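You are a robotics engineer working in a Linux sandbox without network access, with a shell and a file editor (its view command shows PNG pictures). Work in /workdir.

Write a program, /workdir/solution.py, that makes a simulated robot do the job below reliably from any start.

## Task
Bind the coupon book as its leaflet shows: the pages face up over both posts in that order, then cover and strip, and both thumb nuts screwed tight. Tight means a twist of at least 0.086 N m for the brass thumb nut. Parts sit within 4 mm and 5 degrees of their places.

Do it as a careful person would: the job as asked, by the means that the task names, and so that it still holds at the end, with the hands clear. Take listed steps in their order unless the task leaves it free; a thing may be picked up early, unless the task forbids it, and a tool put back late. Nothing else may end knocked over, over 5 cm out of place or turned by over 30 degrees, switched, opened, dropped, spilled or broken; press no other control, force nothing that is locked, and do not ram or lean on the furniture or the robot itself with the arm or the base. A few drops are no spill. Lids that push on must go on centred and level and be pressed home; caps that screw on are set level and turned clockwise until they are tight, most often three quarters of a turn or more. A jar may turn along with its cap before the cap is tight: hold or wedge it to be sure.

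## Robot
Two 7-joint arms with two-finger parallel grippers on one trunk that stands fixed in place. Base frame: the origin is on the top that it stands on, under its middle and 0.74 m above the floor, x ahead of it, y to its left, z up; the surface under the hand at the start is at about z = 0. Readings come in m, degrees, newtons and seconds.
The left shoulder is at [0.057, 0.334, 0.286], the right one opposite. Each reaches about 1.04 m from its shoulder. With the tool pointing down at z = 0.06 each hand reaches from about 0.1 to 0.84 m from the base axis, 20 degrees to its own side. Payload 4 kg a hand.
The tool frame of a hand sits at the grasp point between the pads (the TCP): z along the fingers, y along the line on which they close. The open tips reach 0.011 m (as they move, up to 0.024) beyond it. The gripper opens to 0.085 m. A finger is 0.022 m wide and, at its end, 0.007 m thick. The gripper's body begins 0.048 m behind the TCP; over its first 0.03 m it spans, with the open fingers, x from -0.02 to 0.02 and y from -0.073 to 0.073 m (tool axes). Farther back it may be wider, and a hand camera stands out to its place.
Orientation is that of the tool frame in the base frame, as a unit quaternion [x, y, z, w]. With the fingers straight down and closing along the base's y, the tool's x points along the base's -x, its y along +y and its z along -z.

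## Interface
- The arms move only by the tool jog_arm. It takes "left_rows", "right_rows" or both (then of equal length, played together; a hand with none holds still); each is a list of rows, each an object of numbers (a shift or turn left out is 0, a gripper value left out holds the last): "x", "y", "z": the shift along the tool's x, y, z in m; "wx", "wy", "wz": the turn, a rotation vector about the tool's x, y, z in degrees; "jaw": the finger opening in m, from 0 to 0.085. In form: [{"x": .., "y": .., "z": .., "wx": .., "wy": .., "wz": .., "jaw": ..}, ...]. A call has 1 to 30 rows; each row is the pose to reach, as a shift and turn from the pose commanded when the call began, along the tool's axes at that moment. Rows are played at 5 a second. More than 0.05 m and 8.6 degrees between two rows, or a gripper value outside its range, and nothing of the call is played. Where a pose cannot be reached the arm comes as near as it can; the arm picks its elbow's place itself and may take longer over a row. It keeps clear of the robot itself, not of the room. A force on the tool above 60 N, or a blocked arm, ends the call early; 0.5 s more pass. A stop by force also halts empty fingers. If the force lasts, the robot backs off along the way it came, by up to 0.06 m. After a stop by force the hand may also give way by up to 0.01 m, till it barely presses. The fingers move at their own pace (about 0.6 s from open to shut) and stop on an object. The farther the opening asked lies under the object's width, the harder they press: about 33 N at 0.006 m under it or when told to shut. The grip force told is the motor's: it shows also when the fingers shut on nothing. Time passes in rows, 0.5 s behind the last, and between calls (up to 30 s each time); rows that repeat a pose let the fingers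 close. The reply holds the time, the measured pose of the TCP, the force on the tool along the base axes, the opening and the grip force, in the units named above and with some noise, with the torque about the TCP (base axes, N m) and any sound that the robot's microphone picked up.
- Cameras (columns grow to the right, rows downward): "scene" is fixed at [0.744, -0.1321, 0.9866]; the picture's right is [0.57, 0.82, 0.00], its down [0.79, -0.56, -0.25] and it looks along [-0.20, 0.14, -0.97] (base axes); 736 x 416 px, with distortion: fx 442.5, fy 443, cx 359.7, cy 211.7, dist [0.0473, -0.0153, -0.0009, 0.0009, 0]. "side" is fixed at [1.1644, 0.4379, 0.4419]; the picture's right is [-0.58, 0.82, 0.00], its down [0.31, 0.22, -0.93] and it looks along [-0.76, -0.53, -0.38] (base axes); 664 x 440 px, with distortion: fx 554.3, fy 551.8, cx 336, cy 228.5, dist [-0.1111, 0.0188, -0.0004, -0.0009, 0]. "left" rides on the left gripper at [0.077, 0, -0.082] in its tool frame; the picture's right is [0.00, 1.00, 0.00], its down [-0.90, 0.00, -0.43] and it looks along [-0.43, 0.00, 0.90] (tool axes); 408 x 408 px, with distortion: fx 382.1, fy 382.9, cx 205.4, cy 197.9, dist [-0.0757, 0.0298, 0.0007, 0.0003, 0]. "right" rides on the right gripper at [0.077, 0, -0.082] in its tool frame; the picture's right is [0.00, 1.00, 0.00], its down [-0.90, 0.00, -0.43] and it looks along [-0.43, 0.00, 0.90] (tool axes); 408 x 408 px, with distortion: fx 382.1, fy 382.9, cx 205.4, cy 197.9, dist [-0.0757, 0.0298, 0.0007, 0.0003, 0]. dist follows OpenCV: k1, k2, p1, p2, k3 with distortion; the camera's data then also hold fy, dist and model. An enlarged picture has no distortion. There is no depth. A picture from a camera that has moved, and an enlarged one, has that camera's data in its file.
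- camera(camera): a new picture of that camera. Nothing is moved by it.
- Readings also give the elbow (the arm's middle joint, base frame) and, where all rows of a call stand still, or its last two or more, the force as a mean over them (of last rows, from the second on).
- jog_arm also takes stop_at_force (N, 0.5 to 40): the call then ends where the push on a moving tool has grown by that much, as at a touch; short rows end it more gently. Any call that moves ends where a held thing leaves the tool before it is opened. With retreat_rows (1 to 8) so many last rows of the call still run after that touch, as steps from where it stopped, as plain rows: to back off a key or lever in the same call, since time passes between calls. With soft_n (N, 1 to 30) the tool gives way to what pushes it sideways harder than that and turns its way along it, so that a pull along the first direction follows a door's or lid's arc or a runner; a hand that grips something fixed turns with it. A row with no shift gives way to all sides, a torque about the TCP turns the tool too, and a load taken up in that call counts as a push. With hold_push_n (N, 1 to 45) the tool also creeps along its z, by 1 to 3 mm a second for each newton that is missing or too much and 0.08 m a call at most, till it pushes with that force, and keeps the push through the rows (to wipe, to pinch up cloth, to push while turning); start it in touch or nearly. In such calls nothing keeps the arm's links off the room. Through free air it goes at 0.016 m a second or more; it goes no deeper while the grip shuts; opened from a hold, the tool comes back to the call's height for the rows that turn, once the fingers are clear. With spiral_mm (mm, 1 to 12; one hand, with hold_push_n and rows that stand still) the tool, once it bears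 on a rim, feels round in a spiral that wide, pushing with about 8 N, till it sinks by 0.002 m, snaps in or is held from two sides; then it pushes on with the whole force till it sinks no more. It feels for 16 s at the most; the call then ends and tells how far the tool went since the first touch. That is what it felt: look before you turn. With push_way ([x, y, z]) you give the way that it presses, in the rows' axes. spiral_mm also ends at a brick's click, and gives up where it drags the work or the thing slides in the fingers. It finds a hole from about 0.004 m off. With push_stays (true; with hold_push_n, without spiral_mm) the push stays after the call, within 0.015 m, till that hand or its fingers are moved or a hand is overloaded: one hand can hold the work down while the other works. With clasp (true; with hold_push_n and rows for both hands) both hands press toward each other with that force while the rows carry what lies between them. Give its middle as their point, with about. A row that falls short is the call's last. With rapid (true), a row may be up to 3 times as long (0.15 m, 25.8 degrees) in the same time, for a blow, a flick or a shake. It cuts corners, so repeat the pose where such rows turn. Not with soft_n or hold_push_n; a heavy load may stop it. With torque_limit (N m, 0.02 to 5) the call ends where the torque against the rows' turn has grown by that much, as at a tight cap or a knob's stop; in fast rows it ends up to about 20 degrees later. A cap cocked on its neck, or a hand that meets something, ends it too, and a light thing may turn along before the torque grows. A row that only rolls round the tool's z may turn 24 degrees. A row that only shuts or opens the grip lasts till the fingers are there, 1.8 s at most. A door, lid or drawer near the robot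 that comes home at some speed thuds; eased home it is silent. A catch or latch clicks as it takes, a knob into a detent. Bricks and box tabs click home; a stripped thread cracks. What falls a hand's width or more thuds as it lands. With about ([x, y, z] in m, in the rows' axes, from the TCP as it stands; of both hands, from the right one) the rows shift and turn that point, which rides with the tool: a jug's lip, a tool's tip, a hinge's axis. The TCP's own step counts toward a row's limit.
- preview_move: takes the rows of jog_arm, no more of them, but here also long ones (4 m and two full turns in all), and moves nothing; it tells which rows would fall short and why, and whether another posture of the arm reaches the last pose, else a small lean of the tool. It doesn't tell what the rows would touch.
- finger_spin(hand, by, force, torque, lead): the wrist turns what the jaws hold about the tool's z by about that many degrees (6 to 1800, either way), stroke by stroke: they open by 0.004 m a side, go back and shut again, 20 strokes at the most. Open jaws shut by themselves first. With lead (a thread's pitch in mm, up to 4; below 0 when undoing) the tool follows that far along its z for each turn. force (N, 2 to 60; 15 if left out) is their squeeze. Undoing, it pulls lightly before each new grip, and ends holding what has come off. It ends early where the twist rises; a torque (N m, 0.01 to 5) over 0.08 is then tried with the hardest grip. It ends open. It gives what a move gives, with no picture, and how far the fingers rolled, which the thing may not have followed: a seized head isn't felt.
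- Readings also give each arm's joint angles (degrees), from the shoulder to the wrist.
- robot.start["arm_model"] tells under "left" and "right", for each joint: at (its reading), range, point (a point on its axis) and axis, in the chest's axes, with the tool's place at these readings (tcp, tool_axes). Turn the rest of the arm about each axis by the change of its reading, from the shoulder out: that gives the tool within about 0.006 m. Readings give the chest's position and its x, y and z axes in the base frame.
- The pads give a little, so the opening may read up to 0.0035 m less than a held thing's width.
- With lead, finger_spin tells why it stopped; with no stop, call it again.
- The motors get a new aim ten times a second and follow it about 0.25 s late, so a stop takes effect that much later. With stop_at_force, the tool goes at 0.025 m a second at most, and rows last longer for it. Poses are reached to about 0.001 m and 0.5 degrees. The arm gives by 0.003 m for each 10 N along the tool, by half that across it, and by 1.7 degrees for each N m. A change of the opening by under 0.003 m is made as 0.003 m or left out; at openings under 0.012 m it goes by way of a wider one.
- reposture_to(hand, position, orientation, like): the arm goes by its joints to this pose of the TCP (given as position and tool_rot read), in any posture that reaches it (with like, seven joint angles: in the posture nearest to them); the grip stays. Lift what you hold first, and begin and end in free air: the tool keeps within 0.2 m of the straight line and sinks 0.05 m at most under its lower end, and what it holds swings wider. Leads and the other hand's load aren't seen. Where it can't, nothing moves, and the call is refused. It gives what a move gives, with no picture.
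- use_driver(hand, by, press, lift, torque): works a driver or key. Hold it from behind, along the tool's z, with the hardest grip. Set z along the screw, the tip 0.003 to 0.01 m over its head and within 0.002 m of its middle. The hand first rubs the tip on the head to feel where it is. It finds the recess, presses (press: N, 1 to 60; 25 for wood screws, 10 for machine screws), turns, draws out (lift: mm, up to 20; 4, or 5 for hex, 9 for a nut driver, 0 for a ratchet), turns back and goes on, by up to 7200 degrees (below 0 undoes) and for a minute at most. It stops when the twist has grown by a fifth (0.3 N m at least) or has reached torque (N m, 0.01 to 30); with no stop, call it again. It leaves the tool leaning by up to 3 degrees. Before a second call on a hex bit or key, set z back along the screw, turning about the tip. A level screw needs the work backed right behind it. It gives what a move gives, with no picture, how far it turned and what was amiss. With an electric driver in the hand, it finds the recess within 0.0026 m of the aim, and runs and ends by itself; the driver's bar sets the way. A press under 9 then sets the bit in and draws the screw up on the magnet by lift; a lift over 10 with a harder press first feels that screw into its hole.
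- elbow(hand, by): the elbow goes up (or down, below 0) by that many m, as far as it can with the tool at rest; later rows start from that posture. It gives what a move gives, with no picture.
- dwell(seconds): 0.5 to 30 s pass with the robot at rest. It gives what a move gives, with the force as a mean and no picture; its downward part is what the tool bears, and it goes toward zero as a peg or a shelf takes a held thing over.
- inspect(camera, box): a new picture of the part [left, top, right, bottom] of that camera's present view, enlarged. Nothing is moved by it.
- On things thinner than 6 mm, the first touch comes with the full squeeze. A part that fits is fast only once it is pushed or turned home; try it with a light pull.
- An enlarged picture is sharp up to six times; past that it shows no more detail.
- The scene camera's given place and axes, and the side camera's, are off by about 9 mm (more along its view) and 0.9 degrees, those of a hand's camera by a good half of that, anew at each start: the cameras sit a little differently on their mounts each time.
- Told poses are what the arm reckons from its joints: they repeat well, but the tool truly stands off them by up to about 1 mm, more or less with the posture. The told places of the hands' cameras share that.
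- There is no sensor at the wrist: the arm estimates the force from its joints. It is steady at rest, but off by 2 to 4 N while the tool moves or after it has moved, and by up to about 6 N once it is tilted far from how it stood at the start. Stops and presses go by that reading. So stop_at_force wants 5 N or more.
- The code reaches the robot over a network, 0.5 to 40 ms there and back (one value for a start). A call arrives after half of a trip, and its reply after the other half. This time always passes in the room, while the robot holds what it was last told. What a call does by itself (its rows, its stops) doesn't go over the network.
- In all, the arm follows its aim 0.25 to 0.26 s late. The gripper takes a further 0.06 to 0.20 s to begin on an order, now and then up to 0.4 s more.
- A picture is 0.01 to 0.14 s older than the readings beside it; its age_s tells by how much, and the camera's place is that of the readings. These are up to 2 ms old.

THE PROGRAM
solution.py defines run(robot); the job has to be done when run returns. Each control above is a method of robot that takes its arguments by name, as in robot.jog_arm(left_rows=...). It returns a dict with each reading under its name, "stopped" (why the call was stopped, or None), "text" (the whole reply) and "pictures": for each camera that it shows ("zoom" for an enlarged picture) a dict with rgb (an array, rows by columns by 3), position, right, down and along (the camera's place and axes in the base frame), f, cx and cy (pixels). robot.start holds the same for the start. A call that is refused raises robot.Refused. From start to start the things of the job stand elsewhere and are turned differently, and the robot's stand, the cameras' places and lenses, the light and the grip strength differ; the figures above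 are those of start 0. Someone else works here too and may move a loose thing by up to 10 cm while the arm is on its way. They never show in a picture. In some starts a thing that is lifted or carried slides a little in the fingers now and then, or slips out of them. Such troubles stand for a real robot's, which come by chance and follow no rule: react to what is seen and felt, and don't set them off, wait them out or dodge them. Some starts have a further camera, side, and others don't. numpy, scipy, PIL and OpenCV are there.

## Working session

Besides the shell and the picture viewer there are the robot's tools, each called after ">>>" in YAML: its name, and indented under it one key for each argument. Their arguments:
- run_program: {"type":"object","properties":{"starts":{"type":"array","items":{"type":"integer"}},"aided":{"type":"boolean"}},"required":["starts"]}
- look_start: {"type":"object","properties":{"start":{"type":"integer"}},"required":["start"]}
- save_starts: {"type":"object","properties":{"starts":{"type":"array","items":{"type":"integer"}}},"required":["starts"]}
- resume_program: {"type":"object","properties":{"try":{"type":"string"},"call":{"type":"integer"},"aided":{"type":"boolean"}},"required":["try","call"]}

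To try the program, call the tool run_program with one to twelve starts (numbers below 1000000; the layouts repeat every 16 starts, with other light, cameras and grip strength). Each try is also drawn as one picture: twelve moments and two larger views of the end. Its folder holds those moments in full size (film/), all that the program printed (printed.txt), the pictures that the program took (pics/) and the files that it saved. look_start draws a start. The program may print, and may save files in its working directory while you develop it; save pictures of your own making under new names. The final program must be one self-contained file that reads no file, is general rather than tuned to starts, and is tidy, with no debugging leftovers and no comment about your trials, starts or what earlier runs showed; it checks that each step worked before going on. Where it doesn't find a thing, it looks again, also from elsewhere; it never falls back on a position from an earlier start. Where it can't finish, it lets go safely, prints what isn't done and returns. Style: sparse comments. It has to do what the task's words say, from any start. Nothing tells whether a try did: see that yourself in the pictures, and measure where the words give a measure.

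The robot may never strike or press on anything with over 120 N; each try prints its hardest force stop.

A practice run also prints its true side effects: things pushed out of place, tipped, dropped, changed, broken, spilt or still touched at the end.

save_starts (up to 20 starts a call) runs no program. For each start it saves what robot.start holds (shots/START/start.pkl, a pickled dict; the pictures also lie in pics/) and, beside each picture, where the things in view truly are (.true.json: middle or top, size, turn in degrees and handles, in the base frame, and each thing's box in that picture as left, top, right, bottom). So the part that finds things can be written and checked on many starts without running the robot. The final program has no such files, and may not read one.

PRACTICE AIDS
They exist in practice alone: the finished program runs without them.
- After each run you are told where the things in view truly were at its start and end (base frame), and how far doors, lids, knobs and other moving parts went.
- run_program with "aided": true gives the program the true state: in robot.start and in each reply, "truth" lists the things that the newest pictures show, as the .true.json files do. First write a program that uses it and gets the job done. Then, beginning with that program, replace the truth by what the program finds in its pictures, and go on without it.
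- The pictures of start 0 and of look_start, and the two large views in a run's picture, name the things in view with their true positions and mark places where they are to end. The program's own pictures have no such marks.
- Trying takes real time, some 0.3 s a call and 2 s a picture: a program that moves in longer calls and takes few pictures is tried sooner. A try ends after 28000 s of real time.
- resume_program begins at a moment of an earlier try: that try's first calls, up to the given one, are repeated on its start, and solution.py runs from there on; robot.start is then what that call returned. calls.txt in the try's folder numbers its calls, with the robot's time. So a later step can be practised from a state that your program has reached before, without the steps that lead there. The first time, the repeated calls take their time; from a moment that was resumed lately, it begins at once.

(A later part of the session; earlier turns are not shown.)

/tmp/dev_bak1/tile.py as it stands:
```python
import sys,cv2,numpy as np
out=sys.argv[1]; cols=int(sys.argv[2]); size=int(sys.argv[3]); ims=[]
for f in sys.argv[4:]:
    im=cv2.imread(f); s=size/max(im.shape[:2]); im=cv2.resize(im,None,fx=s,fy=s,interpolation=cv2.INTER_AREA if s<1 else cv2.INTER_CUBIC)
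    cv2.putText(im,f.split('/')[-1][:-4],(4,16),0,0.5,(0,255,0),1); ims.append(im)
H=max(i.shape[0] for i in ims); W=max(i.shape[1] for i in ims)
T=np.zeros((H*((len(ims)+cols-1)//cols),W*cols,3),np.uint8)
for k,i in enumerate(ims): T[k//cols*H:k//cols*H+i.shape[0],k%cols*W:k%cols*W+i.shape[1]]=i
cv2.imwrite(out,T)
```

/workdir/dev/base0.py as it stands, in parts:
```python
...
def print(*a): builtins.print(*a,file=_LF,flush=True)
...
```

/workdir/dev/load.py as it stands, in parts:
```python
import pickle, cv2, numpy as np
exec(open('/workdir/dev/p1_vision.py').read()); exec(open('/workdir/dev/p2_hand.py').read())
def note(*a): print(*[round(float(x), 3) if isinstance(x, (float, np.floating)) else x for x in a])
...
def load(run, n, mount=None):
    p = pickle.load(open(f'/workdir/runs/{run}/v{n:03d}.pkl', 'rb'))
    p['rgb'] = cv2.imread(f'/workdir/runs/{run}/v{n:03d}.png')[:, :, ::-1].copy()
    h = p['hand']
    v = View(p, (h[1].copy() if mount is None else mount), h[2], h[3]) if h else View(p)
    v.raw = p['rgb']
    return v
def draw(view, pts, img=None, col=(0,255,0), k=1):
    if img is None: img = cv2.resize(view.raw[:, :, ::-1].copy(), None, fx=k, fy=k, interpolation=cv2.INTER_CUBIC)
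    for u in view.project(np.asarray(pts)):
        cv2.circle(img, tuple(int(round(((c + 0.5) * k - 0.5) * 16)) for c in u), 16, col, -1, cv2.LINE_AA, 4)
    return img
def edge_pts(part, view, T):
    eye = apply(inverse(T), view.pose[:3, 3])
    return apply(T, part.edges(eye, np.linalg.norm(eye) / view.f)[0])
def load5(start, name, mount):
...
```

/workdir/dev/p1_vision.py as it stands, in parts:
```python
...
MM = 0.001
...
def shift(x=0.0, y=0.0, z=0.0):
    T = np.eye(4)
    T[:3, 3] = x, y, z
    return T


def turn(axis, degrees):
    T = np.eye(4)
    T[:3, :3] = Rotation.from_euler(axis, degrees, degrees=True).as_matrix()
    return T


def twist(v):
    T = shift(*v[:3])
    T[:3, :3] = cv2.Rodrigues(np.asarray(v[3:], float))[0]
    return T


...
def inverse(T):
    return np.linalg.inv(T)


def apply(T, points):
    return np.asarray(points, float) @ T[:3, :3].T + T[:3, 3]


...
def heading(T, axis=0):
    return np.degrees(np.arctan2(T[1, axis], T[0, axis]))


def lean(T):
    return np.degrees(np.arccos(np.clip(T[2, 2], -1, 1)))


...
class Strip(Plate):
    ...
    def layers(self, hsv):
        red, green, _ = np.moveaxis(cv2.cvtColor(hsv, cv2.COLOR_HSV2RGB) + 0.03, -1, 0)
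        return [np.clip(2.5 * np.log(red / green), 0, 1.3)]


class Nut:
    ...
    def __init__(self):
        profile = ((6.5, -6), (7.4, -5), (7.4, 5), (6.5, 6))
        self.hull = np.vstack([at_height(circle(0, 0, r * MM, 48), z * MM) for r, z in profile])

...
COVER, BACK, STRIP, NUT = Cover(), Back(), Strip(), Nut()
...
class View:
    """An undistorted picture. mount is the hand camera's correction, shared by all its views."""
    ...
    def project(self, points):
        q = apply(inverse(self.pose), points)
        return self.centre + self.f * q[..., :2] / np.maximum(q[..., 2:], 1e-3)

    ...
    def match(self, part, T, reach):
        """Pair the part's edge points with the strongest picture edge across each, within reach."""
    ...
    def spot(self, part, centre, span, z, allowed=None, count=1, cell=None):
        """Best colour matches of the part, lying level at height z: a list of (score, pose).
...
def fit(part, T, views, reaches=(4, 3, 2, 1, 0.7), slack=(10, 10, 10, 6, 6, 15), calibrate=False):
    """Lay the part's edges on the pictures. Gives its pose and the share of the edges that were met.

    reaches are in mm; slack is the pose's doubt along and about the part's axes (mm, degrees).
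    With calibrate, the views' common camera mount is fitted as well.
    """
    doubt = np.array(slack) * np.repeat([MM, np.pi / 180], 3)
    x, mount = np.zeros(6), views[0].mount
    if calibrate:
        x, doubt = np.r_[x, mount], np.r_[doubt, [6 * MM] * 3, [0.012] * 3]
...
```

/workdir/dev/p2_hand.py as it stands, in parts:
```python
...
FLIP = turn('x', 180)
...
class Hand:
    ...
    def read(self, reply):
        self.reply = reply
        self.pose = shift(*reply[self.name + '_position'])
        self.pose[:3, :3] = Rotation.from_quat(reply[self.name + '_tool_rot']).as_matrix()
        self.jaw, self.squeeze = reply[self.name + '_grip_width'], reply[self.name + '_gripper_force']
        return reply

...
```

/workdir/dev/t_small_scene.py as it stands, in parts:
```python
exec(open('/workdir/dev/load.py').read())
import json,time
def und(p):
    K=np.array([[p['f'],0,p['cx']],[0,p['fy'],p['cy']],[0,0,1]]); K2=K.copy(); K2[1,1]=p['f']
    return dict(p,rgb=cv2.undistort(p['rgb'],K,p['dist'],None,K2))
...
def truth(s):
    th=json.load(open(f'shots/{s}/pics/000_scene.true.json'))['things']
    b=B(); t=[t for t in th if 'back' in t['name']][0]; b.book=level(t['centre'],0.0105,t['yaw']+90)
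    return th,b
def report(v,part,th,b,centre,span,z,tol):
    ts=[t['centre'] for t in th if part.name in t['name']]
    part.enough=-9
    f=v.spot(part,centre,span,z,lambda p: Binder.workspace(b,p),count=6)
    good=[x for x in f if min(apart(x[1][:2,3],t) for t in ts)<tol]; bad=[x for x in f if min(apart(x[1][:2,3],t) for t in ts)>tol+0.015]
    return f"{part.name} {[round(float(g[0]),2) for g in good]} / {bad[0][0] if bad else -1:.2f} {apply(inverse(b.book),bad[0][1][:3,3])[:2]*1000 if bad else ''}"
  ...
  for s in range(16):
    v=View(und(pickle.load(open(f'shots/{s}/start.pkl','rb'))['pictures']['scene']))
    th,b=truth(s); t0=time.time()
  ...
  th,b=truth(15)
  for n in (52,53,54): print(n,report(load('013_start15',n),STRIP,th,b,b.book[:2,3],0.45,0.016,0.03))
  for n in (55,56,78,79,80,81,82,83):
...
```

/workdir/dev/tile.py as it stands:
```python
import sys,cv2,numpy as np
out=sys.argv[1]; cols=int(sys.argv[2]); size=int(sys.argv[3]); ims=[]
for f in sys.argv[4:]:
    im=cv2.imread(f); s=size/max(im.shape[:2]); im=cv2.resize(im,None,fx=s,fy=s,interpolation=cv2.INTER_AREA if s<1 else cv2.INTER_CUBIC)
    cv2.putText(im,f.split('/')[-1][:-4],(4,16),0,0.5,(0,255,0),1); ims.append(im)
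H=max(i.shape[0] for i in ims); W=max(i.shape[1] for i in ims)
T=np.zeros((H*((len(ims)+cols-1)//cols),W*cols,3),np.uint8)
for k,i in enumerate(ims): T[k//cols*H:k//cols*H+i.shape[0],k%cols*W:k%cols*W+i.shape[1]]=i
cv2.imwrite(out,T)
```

```bash
cd /workdir && python3 - <<'E'
p='dev/p1_vision.py'; s=open(p).read()
s=s.replace("""        return [np.clip(2.5 * np.log(red / green), 0, 1.3)]
""","""        redness = np.clip(2.5 * np.log(red / green), 0, 1.3)
        return [redness * (1 - 0.3 * np.log(2 * green)).clip(0.9, 1.7)]
""")
open(p,'w').write(s)
E
cat > /tmp/t.py <<'E'
__name__='x'
exec(open('/workdir/dev/t_small_scene.py').read())
def rep(v,th,b,centre,span,z,tol,err=(0,0)):
    v.told=shift(*-np.array(err))@v.told
    return report(v,STRIP,th,b,centre,span,z,tol)
for s in range(16):
    v=View(und(pickle.load(open(f'shots/{s}/start.pkl','rb'))['pictures']['scene']))
    th,b=truth(s)
    T=v.spot(BACK,b.book[:2,3],0.04,0.012)[0][1]
    print(s,rep(v,th,b,apply(b.book,[-0.17,0,0]),0.09,0.016,0.02,T[:2,3]-b.book[:2,3]))
th,b=truth(15)
for n in (52,53,54): print(n,report(load('013_start15',n),STRIP,th,b,b.book[:2,3],0.45,0.016,0.03))
for n in (55,56,78,79,80,81,82,83):
    v=load('013_start15',n); print(n,report(v,STRIP,th,b,v.tool[:2,3],0.09,0.014,0.02))
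E
python3 /tmp/t.py; ls runs/005_start15 | grep small; grep -n "mount" runs/*/log.txt | tail -12
```

```text
0 strip [0.76] / 0.22 [-64.82  -0.88]
1 strip [1.0] / 0.16 [-63.05  -2.65]
2 strip [0.84] / 0.13 [-85.   -28.75]
3 strip [0.98] / 0.24 [-171.25   41.25]
4 strip [0.63] / 0.16 [-63.93  -1.77]
5 strip [1.14] / 0.23 [-63.93  -5.3 ]
6 strip [0.99] / 0.15 [-65.7  -5.3]
7 strip [0.46] / 0.24 [-63.93  -1.77]
8 strip [1.24] / 0.28 [-212.5  -90. ]
9 strip [0.94] / 0.09 [-80.   42.5]
10 strip [0.44] / 0.17 [-64.82  -9.72]
11 strip [0.93] / 0.31 [-212.43  -49.5 ]
12 strip [0.47] / 0.07 [-108.75   72.5 ]
13 strip [0.99] / 0.14 [-65.7   -1.77]
14 strip [0.95] / 0.13 [-64.82  -4.42]
15 strip [0.46] / 0.09 [-233.75  -45.  ]
52 strip [0.62] / 0.60 [13.75 -5.  ]
53 strip [] / 0.58 [ 15.  -12.5]
54 strip [0.61, 0.37] / 0.59 [ 15.  -12.5]
55 strip [] / 0.34 [147.15 247.1 ]
56 strip [] / 0.69 [148.8  299.75]
78 strip [1.09] / 0.56 [-225.5  -70.8]
79 strip [0.79] / 0.40 [-228.2  -50.4]
80 strip [0.92] / 0.49 [-228.1  -70.8]
81 strip [] / 0.24 [ 12.75 217.3 ]
82 strip [] / 0.31 [-118.   220.1]
83 strip [] / 0.25 [-154.    218.05]
small0_0.pkl
small0_0.png
small0_1.pkl
small0_1.png
small0_2.pkl
small0_2.png
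small0_3.pkl
small0_3.png
small1_0.pkl
small1_0.png
small1_1.pkl
small1_1.png
small1_2.pkl
small1_2.png
small1_3.pkl
small1_3.png
small2_0.pkl
small2_0.png
small2_1.pkl
small2_1.png
small2_2.pkl
small2_2.png
small2_3.pkl
small2_3.png
small3_0.pkl
small3_0.png
small3_1.pkl
small3_1.png
small3_2.pkl
small3_2.png
small3_3.pkl
small3_3.png
runs/006_start9/log.txt:22:mount right [ 0.67 -0.54 -0.98] [-0.55 -0.01 -0.01] [440.35  99.9   10.5 ] 179.641 0.915
runs/006_start9/log.txt:42:mount left [ 2.09 -5.01  4.18] [-0.19  0.17 -0.51] [441.23 101.92  10.5 ] -179.403 0.704
runs/010_start9/log.txt:22:mount right [-0.19 -0.22 -0.68] [-0.45  0.37 -0.45] [440.19 100.16  10.5 ] -179.834 0.819
runs/010_start9/log.txt:41:mount left [ 2.48 -4.08  4.71] [-0.28 -0.5   0.07] [439.81 100.18  10.5 ] 179.859 0.816
runs/013_start0/log.txt:22:mount right [ -0.46  -0.61 -10.59] [-0.06 -0.19 -0.48] [452.16  42.14  10.5 ] 135.459 0.755
runs/013_start0/log.txt:41:mount left [-2.51 -0.54  2.57] [ 0.41  0.14 -0.04] [452.84  42.13  10.5 ] 135.081 0.757
runs/013_start15/log.txt:22:mount right [-3.83  3.15 -4.47] [-0.32 -0.04  0.32] [440.15  99.9   10.5 ] -179.779 0.725
runs/013_start15/log.txt:41:mount left [-0.47  2.42 -6.09] [-0.27 -0.13  0.22] [440.51 100.07  10.5 ] 179.93 0.801
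runs/013_start3/log.txt:22:mount right [-1.2   5.16  7.23] [ 0.29  0.16 -0.17] [440.05 100.    10.5 ] -179.625 0.767
runs/013_start3/log.txt:41:mount left [ 3.31  0.74 -4.73] [ 0.41 -0.16 -0.74] [439.86 100.03  10.5 ] -179.79 0.69
```

```bash
cd /workdir && python3 dev/tile.py /tmp/a.png 4 400 runs/005_start15/small[0-2]_*.png runs/005_start10/small[0-3]_1.png; grep -n "held nut\|sunk\|shade\|nut on post" runs/013_start0/log.txt runs/013_start3/log.txt | cut -c1-200 | tail -50
```

```text
runs/013_start3/log.txt:156:sunk 7.252 drop 19.688 holes [-0.48 -0.48]
runs/013_start3/log.txt:184:sunk 17.849 drop 18.145 holes [0.36 0.26]
runs/013_start3/log.txt:214:sunk 14.172 drop 14.859 holes [0.49 0.22]
runs/013_start3/log.txt:245:sunk 6.839 drop 14.155 holes [0.18 0.67]
runs/013_start3/log.txt:275:sunk 13.19 drop 13.519 holes [-0.54  0.06]
runs/013_start3/log.txt:327:sunk 12.921 drop 15.483 holes [-9.15  0.01]
runs/013_start3/log.txt:342:sunk 12.497 drop 15.413 holes [-1.54 -0.01]
runs/013_start3/log.txt:365:shade top [1.118574619293213, 1.4660133123397827]
runs/013_start3/log.txt:376:held nut (array([-1.53,  0.27, 24.68]), array([ -2.05,  -0.69, 150.09])) 0.794 (0, 3, 0) was [ 0.21  0.   21.51]
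runs/013_start3/log.txt:379:held nut (array([-2.32,  0.19, 25.29]), array([ -2.64,  -0.58, 150.08])) 0.944 (0, 0, 0) was [-1.53  0.27 24.68]
runs/013_start3/log.txt:386:held nut (array([ 1.57,  0.35, 21.39]), array([ -2.35,  -0.4 , 150.09])) 0.926 (4, -3, 0) was [-2.32  0.19 25.29]
runs/013_start3/log.txt:387:sunk 1.178 drop 8.254 holes [-2.15 -0.36]
runs/013_start3/log.txt:391:held nut (array([-1.98, -0.02, 25.69]), array([ -3.16,  -0.18, 150.08])) 0.938 (-4, 3, 0) was [ 1.57  0.35 21.39]
runs/013_start3/log.txt:394:held nut (array([-2.48,  0.17, 26.12]), array([ -3.4 ,   0.01, 150.07])) 0.972 (0, 0, 0) was [-1.98 -0.02 25.69]
runs/013_start3/log.txt:401:held nut (array([-2.81,  0.19, 26.34]), array([ -3.49,  -0.44, 150.07])) 0.722 (0, 0, 0) was [-2.48  0.17 26.12]
runs/013_start3/log.txt:402:sunk 5.267 drop 8.039 holes [ 1.13 -0.44]
runs/013_start3/log.txt:408:nut on post 0 [-0.46 -0.31  5.05] 0.306 [0.71 0.73 0.74 0.75]
runs/013_start3/log.txt:425:nut on post 0 [-0.48 -0.07  0.64] 0.116 [0.72 0.72 0.73 0.24]
runs/013_start3/log.txt:442:shade top [1.1371231079101562, 1.3876392841339111]
runs/013_start3/log.txt:453:held nut (array([-3.07,  0.28, 27.1 ]), array([ -1.19,   0.08, 136.44])) 0.952 (-4, 3, 0) was [ 0.35  0.   22.79]
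runs/013_start3/log.txt:456:held nut (array([-2.91,  0.05, 27.09]), array([ -0.81,  -0.19, 136.44])) 0.943 (0, 0, 0) was [-3.07  0.28 27.1 ]
runs/013_start3/log.txt:463:held nut (array([-2.93, -0.  , 27.58]), array([ -1.2 ,   0.2 , 136.45])) 0.745 (0, 0, 0) was [-2.91  0.05 27.09]
runs/013_start3/log.txt:464:sunk 5.127 drop 8.315 holes [ 0.3  -0.18]
runs/013_start3/log.txt:470:nut on post 1 [0.22 0.11 8.79] 0.073 [0.02 0.02 0.02 0.11]
runs/013_start3/log.txt:479:shade top [1.1571989059448242, 1.0768779516220093]
runs/013_start3/log.txt:490:held nut (array([-3.52,  0.04, 26.22]), array([ -1.46,  -0.05, 134.51])) 0.964 (-4, 3, 0) was [-0.1   0.   21.51]
runs/013_start3/log.txt:493:held nut (array([-3.48,  0.18, 26.18]), array([ -1.5 ,  -0.07, 134.5 ])) 0.973 (0, 0, 0) was [-3.52  0.04 26.22]
runs/013_start3/log.txt:500:held nut (array([ 0.32,  0.28, 21.86]), array([ -1.18,  -0.14, 134.51])) 0.943 (4, -3, 0) was [-3.48  0.18 26.18]
runs/013_start3/log.txt:501:sunk 0.575 drop 8.219 holes [-3.67 -0.07]
runs/013_start3/log.txt:505:held nut (array([-3.5 ,  0.37, 25.96]), array([ -1.11,  -0.  , 134.51])) 0.958 (-4, 3, 0) was [ 0.32  0.28 21.86]
runs/013_start3/log.txt:508:held nut (array([-3.6 ,  0.16, 26.01]), array([ -0.82,  -0.16, 134.51])) 0.979 (0, 0, 0) was [-3.5   0.37 25.96]
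runs/013_start3/log.txt:515:held nut (array([-3.7 ,  0.03, 26.47]), array([ -1.06,  -0.1 , 134.52])) 0.719 (0, 0, 0) was [-3.6   0.16 26.01]
runs/013_start3/log.txt:516:sunk 5.537 drop 8.425 holes [ 0.38 -0.1 ]
runs/013_start3/log.txt:522:nut on post 1 [0.23 0.09 8.89] 0.072 [0.02 0.02 0.02 0.1 ]
runs/013_start3/log.txt:533:shade end [1.0232337713241577]
runs/013_start3/log.txt:537:shade end [1.0232337713241577, 0.21317915618419647]
runs/013_start3/log.txt:563:shade top [0.6174235939979553, 0.7319524884223938]
runs/013_start3/log.txt:574:held nut (array([-3.29,  0.02, 24.86]), array([   1.12,   -1.3 , -164.91])) 0.927 (0, 3, 0) was [-0.29  0.   21.63]
runs/013_start3/log.txt:577:held nut (array([-3.49,  0.27, 25.12]), array([   1.07,   -1.12, -164.91])) 0.957 (0, 0, 0) was [-3.29  0.02 24.86]
runs/013_start3/log.txt:584:held nut (array([-3.45, -0.11, 25.61]), array([   1.26,   -1.1 , -164.91])) 0.712 (0, 0, 0) was [-3.49  0.27 25.12]
runs/013_start3/log.txt:585:sunk 4.957 drop 8.119 holes [ 0.04 -0.71]
runs/013_start3/log.txt:591:nut on post 1 [0.22 0.09 8.84] 0.065 [0.02 0.02 0.02 0.1 ]
runs/013_start3/log.txt:600:shade top [0.39680543541908264, 0.30191266536712646]
runs/013_start3/log.txt:627:shade end [0.34375080466270447]
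runs/013_start3/log.txt:640:shade end [0.2982080280780792]
runs/013_start3/log.txt:653:shade end [0.3215469419956207]
runs/013_start3/log.txt:666:shade end [0.37801530957221985]
runs/013_start3/log.txt:679:shade end [0.26402148604393005]
runs/013_start3/log.txt:692:shade end [0.22108712792396545]
runs/013_start3/log.txt:705:shade end [0.27057892084121704]
```

View /tmp/a.png

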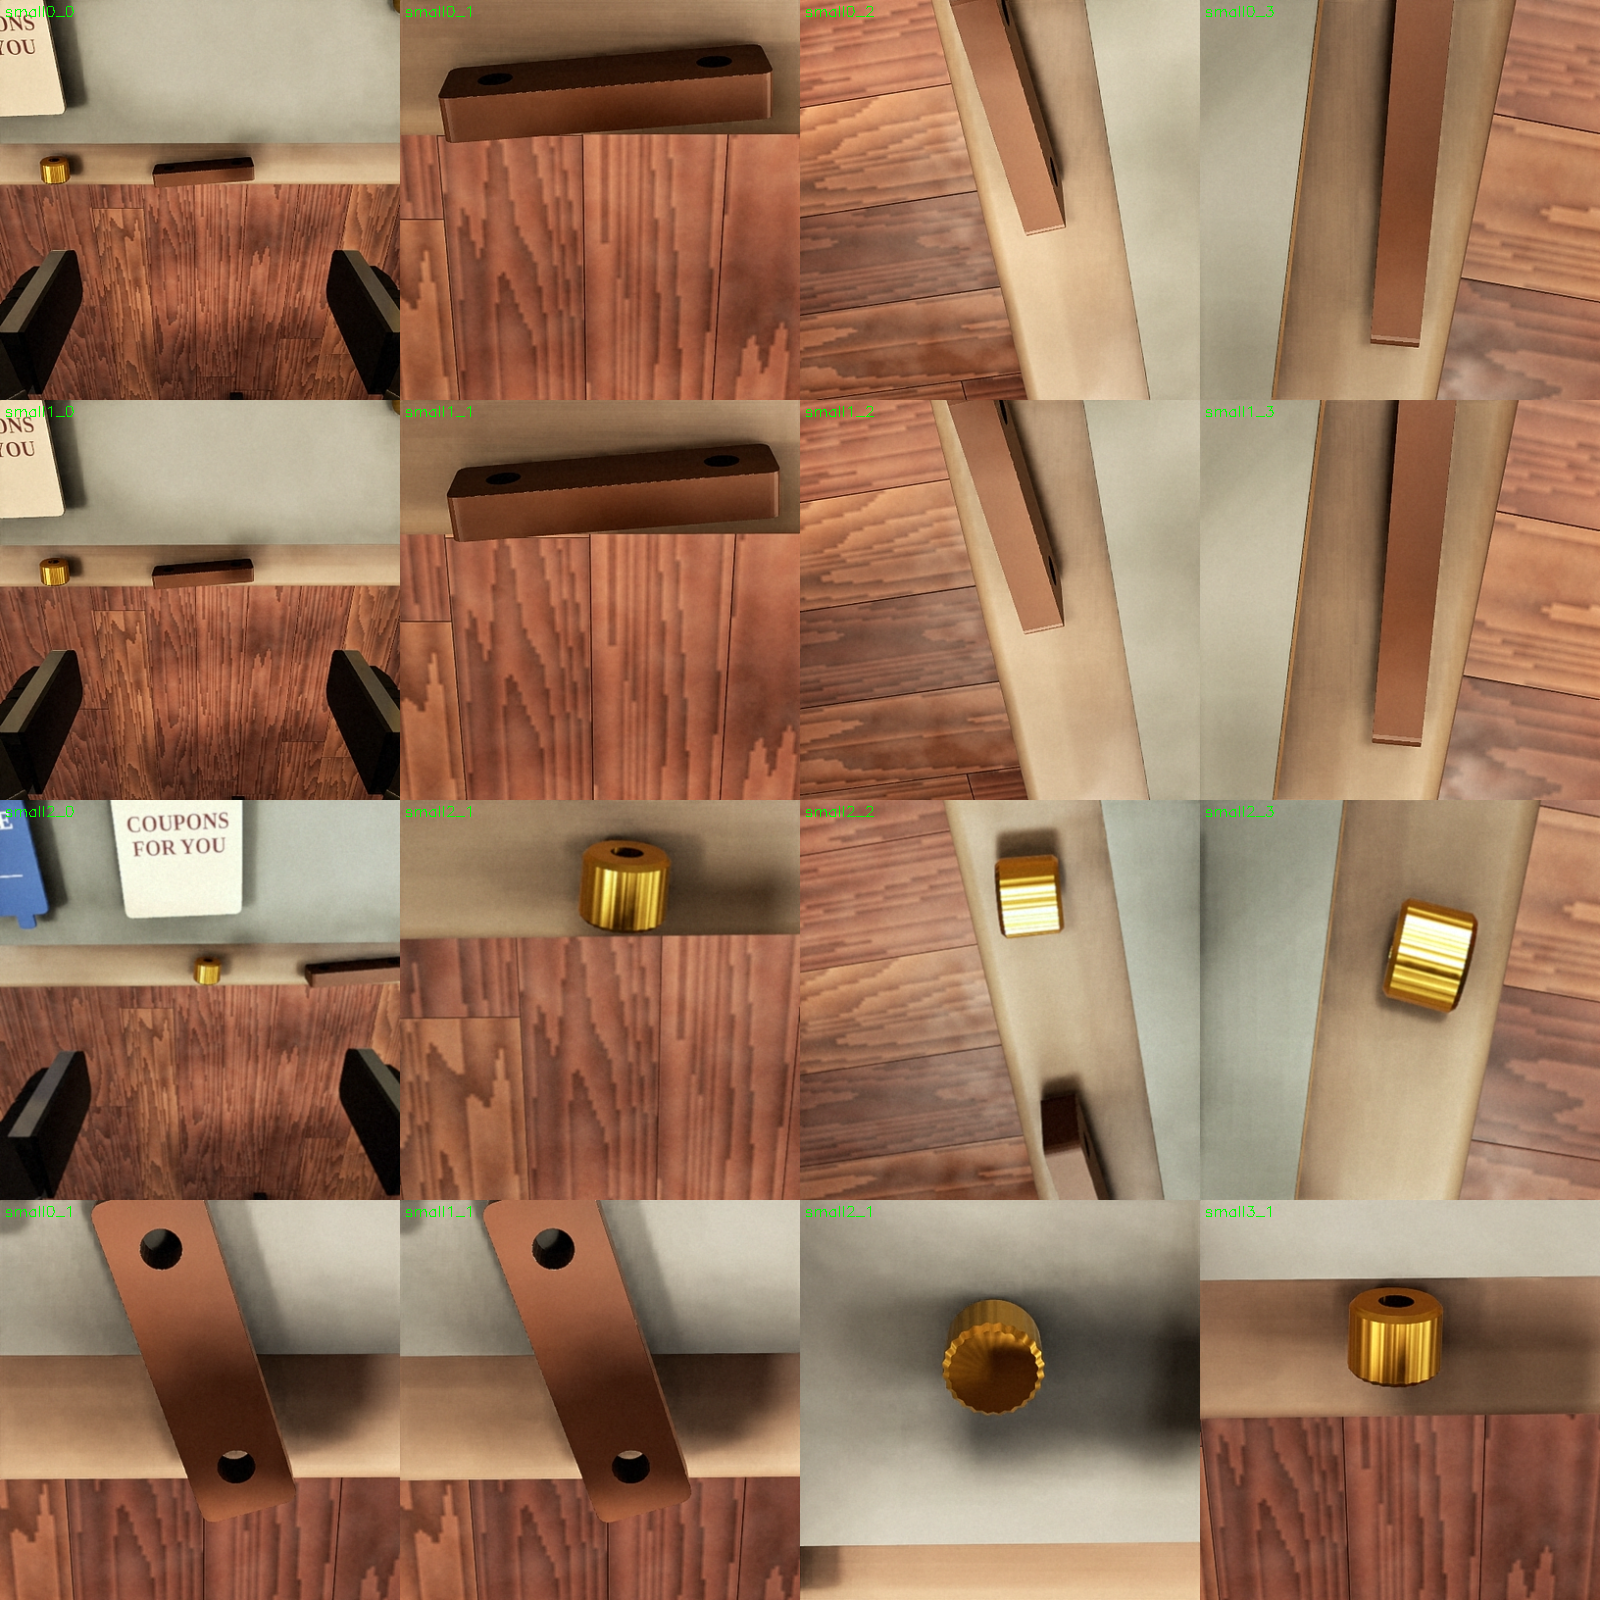

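```bash
cd /workdir && cat > /tmp/t.py <<'E'
exec(open('/workdir/dev/load.py').read())
ims=[]
for st,name,c in ((15,'small2_3',(0.656,-0.011,0.0075)),(15,'small2_2',(0.656,-0.011,0.0075)),(10,'small3_2',(0.606,-0.102,0.0075)),(10,'small3_3',(0.606,-0.102,0.0075))):
    v=load5(st,name,np.zeros(6))
    T=v.spot(NUT,c,0.02,0.0075)[0][1]
    fits=[fit(NUT,T@turn('z',a)@turn('y',90),[v],reaches=(3,3,2,1.5,1,0.7,0.5),slack=(4,4,4,12,12,12)) for a in range(0,180,30)]
    T,m=max(fits,key=lambda p:p[1]); print(T[:3,3]*1000,m,heading(T,2),lean(T))
    k=6; im=draw(v,edge_pts(NUT,v,T),k=k); u=(v.project(T[:3,3])*k).astype(int)
    im=cv2.copyMakeBorder(im,400,400,400,400,0); ims.append(im[u[1]:u[1]+800,u[0]:u[0]+800])
cv2.imwrite('/tmp/a.png',np.vstack([np.hstack(ims[:2]),np.hstack(ims[2:])]))
E
python3 /tmp/t.py
```

```text
[659.72  -8.75   2.86] 0.7806731525508926 -1.8952270518337586 87.7901869264432
[651.52 -16.61   8.29] 0.5316343250144807 -3.160146810424937 90.4097034999943
[610.77 -98.93  10.38] 0.8708995346427786 132.9614420316306 91.28421105744184
[ 601.73 -103.82   10.99] 0.9298609695248468 133.86625047810796 94.98872472711716
```

View /tmp/a.png

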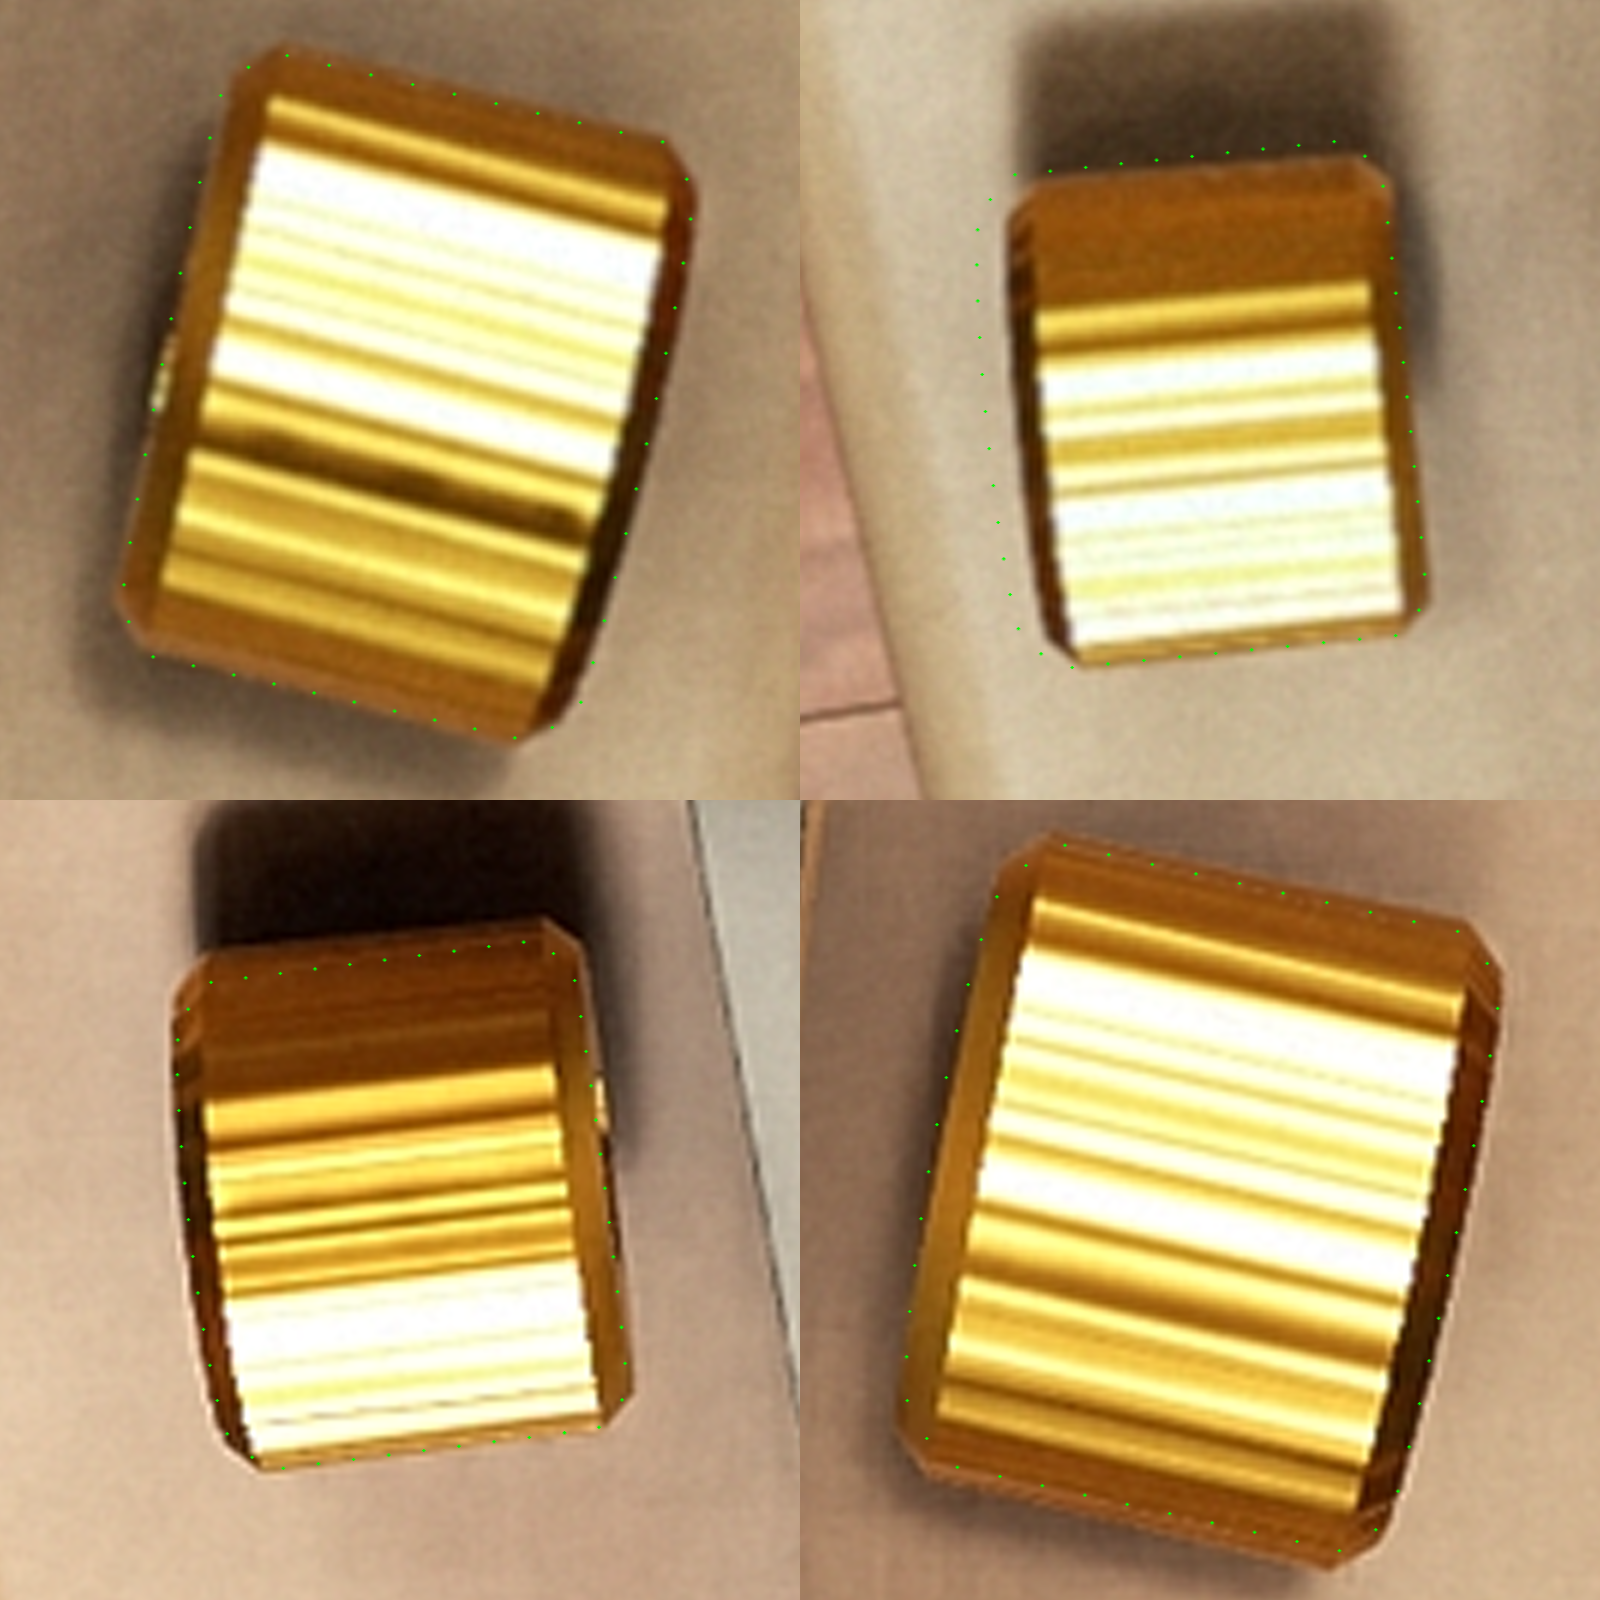

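```bash
cd /workdir && sed -i 's/profile = ((6.5, -6), (7.4, -5), (7.4, 5), (6.5, 6))/profile = ((6.45, -5.7), (7.4, -4.7), (7.4, 4.7), (6.45, 5.7))/' dev/p1_vision.py && cat > /tmp/t.py <<'E'
exec(open('/workdir/dev/load.py').read())
import re
for run in ('013_start0','013_start3'):
    L=open(f'/workdir/runs/{run}/log.txt').read().split('\n'); prior=None; n=0
    for l in L:
        m=re.match(r'  picture (\d+)',l)
        if m: n=int(m.group(1))
        if l.startswith('grasp'): prior=None
        if l.startswith('held nut') or l.startswith('held strip'):
            part=NUT if 'nut' in l[:9] else STRIP
            nums=[float(x) for x in re.findall(r'-?\d+\.\d*',l)]
            if prior is None: prior=shift(*np.array(nums[-3:])*MM)@twist([0,0,0,0,0,0])@(FLIP if part is NUT else turn('z',0)@FLIP)
            v=load(run,n); out=[]
            for slack in ((3,3,3,3,3,3),(0.3,0.3,3,2,2,1),(3,0.3,0.3,2,2,1)):
                T,met=fit(part,v.tool@prior,[v],reaches=(3,2,1.5,1,0.7,0.5),slack=slack)
                H=inverse(v.tool)@T
                out+= [(H-prior)[:3,3]*1000, round(lean(H@FLIP),1), round(met,2),'|']
            print(run,n,part.name,prior[:3,3]*1000,*out)
E
python3 /tmp/t.py
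```

```text
013_start0 60 strip [-0.36  0.   17.6 ] [-0.19 -0.28 -0.3 ] 0.5 0.91 | [-0.05 -0.07 -0.48] 0.6 0.9 | [-0.33 -0.1  -0.11] 0.5 0.9 |
013_start0 61 strip [-0.36  0.   17.6 ] [ 0.17  0.12 -0.87] 1.2 0.61 | [ 0.02 -0.   -0.68] 0.9 0.61 | [-0.47 -0.02 -0.08] 0.5 0.6 |
013_start0 70 nut [ 0.55  0.   21.04] [-1.07 -0.    0.54] 0.4 0.98 | [-0.11 -0.04 -0.72] 0.0 0.9 | [-0.73  0.    0.05] 0.1 0.96 |
013_start0 71 nut [ 0.55  0.   21.04] [ 0.54  0.06 -1.31] 0.5 0.95 | [ 0.06  0.06 -0.67] 0.2 0.92 | [-0.31  0.04 -0.05] 0.2 0.85 |
013_start0 81 nut [ 0.5   0.   21.28] [-0.18 -0.12  0.05] 0.4 0.98 | [-0.04 -0.09 -0.15] 0.1 0.98 | [-0.15 -0.09  0.01] 0.1 0.98 |
013_start0 82 nut [ 0.5   0.   21.28] [ 1.53 -0.29 -2.23] 0.6 0.89 | [ 0.03 -0.03 -0.15] 0.1 0.66 | [ 0.21 -0.06 -0.02] 0.1 0.62 |
013_start3 59 strip [ 0.15  0.   16.94] [-0.56  0.19  0.98] 0.6 0.84 | [-0.18  0.05  0.5 ] 0.2 0.83 | [0.05 0.03 0.18] 0.1 0.83 |
013_start3 60 strip [ 0.15  0.   16.94] [0.07 0.38 0.17] 0.1 0.5 | [ 0.   -0.03  0.26] 0.1 0.47 | [ 0.21 -0.03  0.01] 0.3 0.47 |
013_start3 61 strip [ 0.15  0.   16.94] [-0.2   0.39  1.1 ] 0.4 0.8 | [-0.07 -0.03  0.92] 0.3 0.8 | [0.47 0.03 0.19] 0.1 0.79 |
013_start3 62 strip [ 0.15  0.   16.94] [0.54 0.35 0.24] 0.4 0.87 | [0.16 0.09 0.76] 0.3 0.84 | [0.68 0.04 0.05] 0.2 0.85 |
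013_start3 63 strip [ 0.15  0.   16.94] [ 0.27 -0.26 -0.16] 0.2 0.64 | [0.03 0.05 0.13] 0.1 0.64 | [ 0.15  0.03 -0.01] 0.1 0.64 |
013_start3 72 nut [ 0.21  0.   21.51] [-1.37  0.11  2.83] 0.2 0.97 | [-0.02  0.01  1.21] 0.1 0.76 | [ 0.79 -0.1   0.04] 0.1 0.64 |
013_start3 73 nut [ 0.21  0.   21.51] [-1.45  0.17  2.27] 0.2 0.94 | [-0.03  0.03  0.58] 0.1 0.75 | [ 0.21 -0.07  0.04] 0.1 0.71 |
013_start3 74 nut [ 0.21  0.   21.51] [ 2.5   0.41 -1.76] 0.1 0.92 | [-0.01  0.12  1.11] 0.0 0.59 | [ 1.29  0.   -0.02] 0.1 0.7 |
013_start3 75 nut [ 0.21  0.   21.51] [-1.2  -0.    2.81] 0.2 0.98 | [-0.03 -0.06  1.38] 0.1 0.81 | [0.49 0.09 0.01] 0.1 0.61 |
013_start3 76 nut [ 0.21  0.   21.51] [-1.18  0.24  2.42] 0.3 0.94 | [-0.05  0.03  1.01] 0.1 0.79 | [ 0.61 -0.05  0.04] 0.1 0.67 |
013_start3 77 nut [ 0.21  0.   21.51] [ 2.54  0.5  -2.14] 0.2 0.9 | [0.   0.07 0.8 ] 0.1 0.65 | [0.7  0.13 0.01] 0.0 0.66 |
013_start3 87 nut [ 0.35  0.   22.79] [-1.87  0.37  2.1 ] 0.1 0.96 | [-0.04  0.02 -0.48] 0.1 0.64 | [-0.49  0.08  0.02] 0.1 0.72 |
013_start3 88 nut [ 0.35  0.   22.79] [-1.48  0.11  1.73] 0.1 0.95 | [-0.05  0.05 -0.06] 0.0 0.79 | [-0.35 -0.03  0.03] 0.1 0.8 |
013_start3 89 nut [ 0.35  0.   22.79] [ 1.94  0.22 -1.65] 0.2 0.94 | [0.   0.03 0.52] 0.1 0.6 | [ 0.95  0.08 -0.01] 0.1 0.71 |
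013_start3 95 nut [-0.1   0.   21.51] [-1.91  0.22  2.65] 0.2 0.97 | [-0.01  0.09  0.4 ] 0.0 0.62 | [-0.3   0.05  0.01] 0.1 0.6 |
013_start3 96 nut [-0.1   0.   21.51] [-1.57  0.3   2.09] 0.1 0.98 | [-0.05 -0.04 -0.02] 0.1 0.69 | [-0.15  0.02  0.03] 0.1 0.7 |
013_start3 97 nut [-0.1   0.   21.51] [ 2.05  0.28 -1.97] 0.2 0.97 | [0.   0.1  0.44] 0.1 0.62 | [ 0.78  0.01 -0.02] 0.1 0.73 |
013_start3 98 nut [-0.1   0.   21.51] [-2.07  0.45  2.58] 0.2 0.98 | [-0.02  0.01 -0.16] 0.1 0.59 | [-0.18  0.02  0.02] 0.1 0.61 |
013_start3 99 nut [-0.1   0.   21.51] [-1.82  0.32  2.15] 0.1 0.98 | [-0.04 -0.03 -0.44] 0.1 0.64 | [-0.43  0.05  0.02] 0.1 0.7 |
013_start3 100 nut [-0.1   0.   21.51] [ 2.11  0.21 -2.09] 0.2 0.96 | [0.   0.06 0.38] 0.1 0.58 | [ 0.86  0.06 -0.01] 0.1 0.7 |
013_start3 112 nut [-0.29  0.   21.63] [-1.91  0.28  1.71] 0.0 0.97 | [-0.03  0.07 -0.62] 0.1 0.68 | [-0.75  0.01  0.04] 0.1 0.8 |
013_start3 113 nut [-0.29  0.   21.63] [-1.55  0.39  1.18] 0.2 0.97 | [-0.04  0.07 -0.72] 0.1 0.71 | [-0.69  0.1   0.03] 0.2 0.82 |
013_start3 114 nut [-0.29  0.   21.63] [ 2.23  0.04 -2.63] 0.3 0.93 | [-0.   -0.02 -0.05] 0.2 0.61 | [-0.05 -0.02  0.  ] 0.2 0.61 |
```

```bash
cd /workdir && cat dev/x1.py; sed -n 1,12p runs/013_start3/calls.txt | cut -c1-200; grep -n "finger_spin" runs/013_start3/calls.txt | cut -c1-200; sed -n 443,466p runs/013_start3/log.txt | cut -c1-220
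```

```text
def run(robot):
    b = resumed(robot); h = b.hands[0]
    G = upright((0.380, 0.119), 0.0665, 180)
    def rep(tag, r):
        lines = [l for l in r['text'].split('\n') if not l.startswith(('left_', 'right_', 'chest', 'truth'))]
        r = robot.camera(camera='left')
        note(tag, [l[:300] for l in lines], [(t['yaw'], t['centre']) for t in r.get('truth', []) if 'thumb nut' in t['name'] and t['centre'][2] > 0.03])
    for by, tq in ((-60, None), (180, 0.03), (90, 0.06), (90, 0.086), (90, 0.12), (90, 0.12), (90, 0.15), (90, 0.2), (90, 0.25), (90, 0.3), (90, 0.4), (90, 0.6)):
        h.move(G); h.anchor(); h.move(G)
        r = h.call('finger_spin', by=by, force=15 if tq else 40, lead=0.8 * np.sign(by), **({'torque': tq} if tq else {'torque': 0.3})); rep(f'spin {by} {tq}', r)
1 2.0 s jog_arm
2 18.6 s reposture_to
3 20.4 s jog_arm
4 22.1 s jog_arm
5 33.3 s reposture_to
6 34.0 s jog_arm
7 34.1 s inspect
8 43.1 s jog_arm
9 44.7 s jog_arm
10 45.7 s dwell
11 45.8 s inspect
12 49.7 s jog_arm
344:344 599.7 s finger_spin
349:349 652.4 s finger_spin
354:354 713.0 s finger_spin
358:358 729.0 s finger_spin
grasp nut [622.77  34.89  37.47] 135.21 0.0 room 9.612 roll 16.925 of 105
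  move left [622.77  34.89  59.47] miss [-0.47 -0.67  0.43] [0.04 0.11 0.38] F [-0.7, 0.1, 0.7] jaw 0.026 0.1 q [   8.   68.  -53.   58. -130.  -74.   -9.] 758.5 
  picture 86
still there [-0.09  0.01 -0.24] 0.867
  move left [622.68  34.89  36.99] miss [0.43 0.41 0.61] [-0.06  0.15  0.38] F [0.4, 0.9, 0.7] jaw 0.026 0.1 q [   8.   69.  -52.   59. -129.  -72.  -10.] 763.2 
  move left [622.68  34.89  37.47] miss [0.36 0.48 0.13] [-0.06  0.15  0.38] F [0.4, 1.0, 0.7] jaw 0.026 0.1 q [   8.   69.  -52.   59. -129.  -72.  -10.] 764.0 
  grip 0.011 -> 0.015 18.3 [0.6, 0.6, 0.4] 
  move left [622.68  34.89  52.47] miss [0.29 0.27 0.73] [-0.06  0.15  0.38] F [-0.9, 0.5, 0.0] jaw 0.015 19.0 q [   8.   68.  -53.   59. -130.  -73.   -9.] 766.7 
  move left [392.69  81.07  87.78] miss [-0.21  1.47  0.51] [0.06 0.   0.14] F [1.1, 0.6, 1.4] jaw 0.015 18.1 q [   5.   42.  -47.  108. -141.  -48.  -73.] 770.8 
  picture 87
held nut (array([-3.07,  0.28, 27.1 ]), array([ -1.19,   0.08, 136.44])) 0.952 (-4, 3, 0) was [ 0.35  0.   22.79]
  move left [389.26  80.76  92.14] miss [-0.27  0.56  0.35] [-0.05 -0.19  0.14] F [1.1, 0.3, 0.7] jaw 0.015 18.5 q [   5.   41.  -48.  109. -141.  -48.  -73.] 772.8 
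  picture 88
held nut (array([-2.91,  0.05, 27.09]), array([ -0.81,  -0.19, 136.44])) 0.943 (0, 0, 0) was [-3.07  0.28 27.1 ]
posts [-0.34 -0.97  0.84 -0.37 -0.97  0.81] 0.539 (0, -1.5)
  move left [377.7   81.78  86.94] miss [0.   0.28 0.06] [-0.13 -0.05  0.25] F [0.0, -0.8, -1.0] jaw 0.015 18.0 q [   6.   40.  -47.  111. -141.  -47.  -75.] 775.8 
  move left [377.7   81.78  83.94] miss [0.1  0.68 0.06] [-0.13 -0.05  0.25] F [-1.0, -0.2, 0.9] jaw 0.015 18.3 q [   6.   41.  -46.  111. -140.  -46.  -76.] 776.6 
  move left [377.7   81.78  81.44] miss [-0.29 -1.02  0.36] [-0.13 -0.05  0.25] F [0.3, 1.3, 0.2] jaw 0.015 18.1 q [   6.   41.  -46.  111. -140.  -46.  -76.] 777.3 
  move left [377.7   81.78  72.94] miss [ 0.29 -0.01  1.37] [-0.13 -0.05  0.25] F [0.3, 0.1, 4.6] jaw 0.015 18.0 q [   7.   42.  -45.  112. -139.  -45.  -76.] 780.5 
  picture 89
held nut (array([-2.93, -0.  , 27.58]), array([ -1.2 ,   0.2 , 136.45])) 0.745 (0, 0, 0) was [-2.91  0.05 27.09]
sunk 5.127 drop 8.315 holes [ 0.3  -0.18]
  grip 0.025 -> 0.025 0.1 [1.5, -1.1, 2.3] 
  move left [377.97  81.82  97.94] miss [ 0.02  0.32 -0.14] [-0.13  0.07  0.25] F [0.4, -1.2, -0.3] jaw 0.025 0.1 q [   6.   39.  -48.  110. -142.  -48.  -74.] 784.3 
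```

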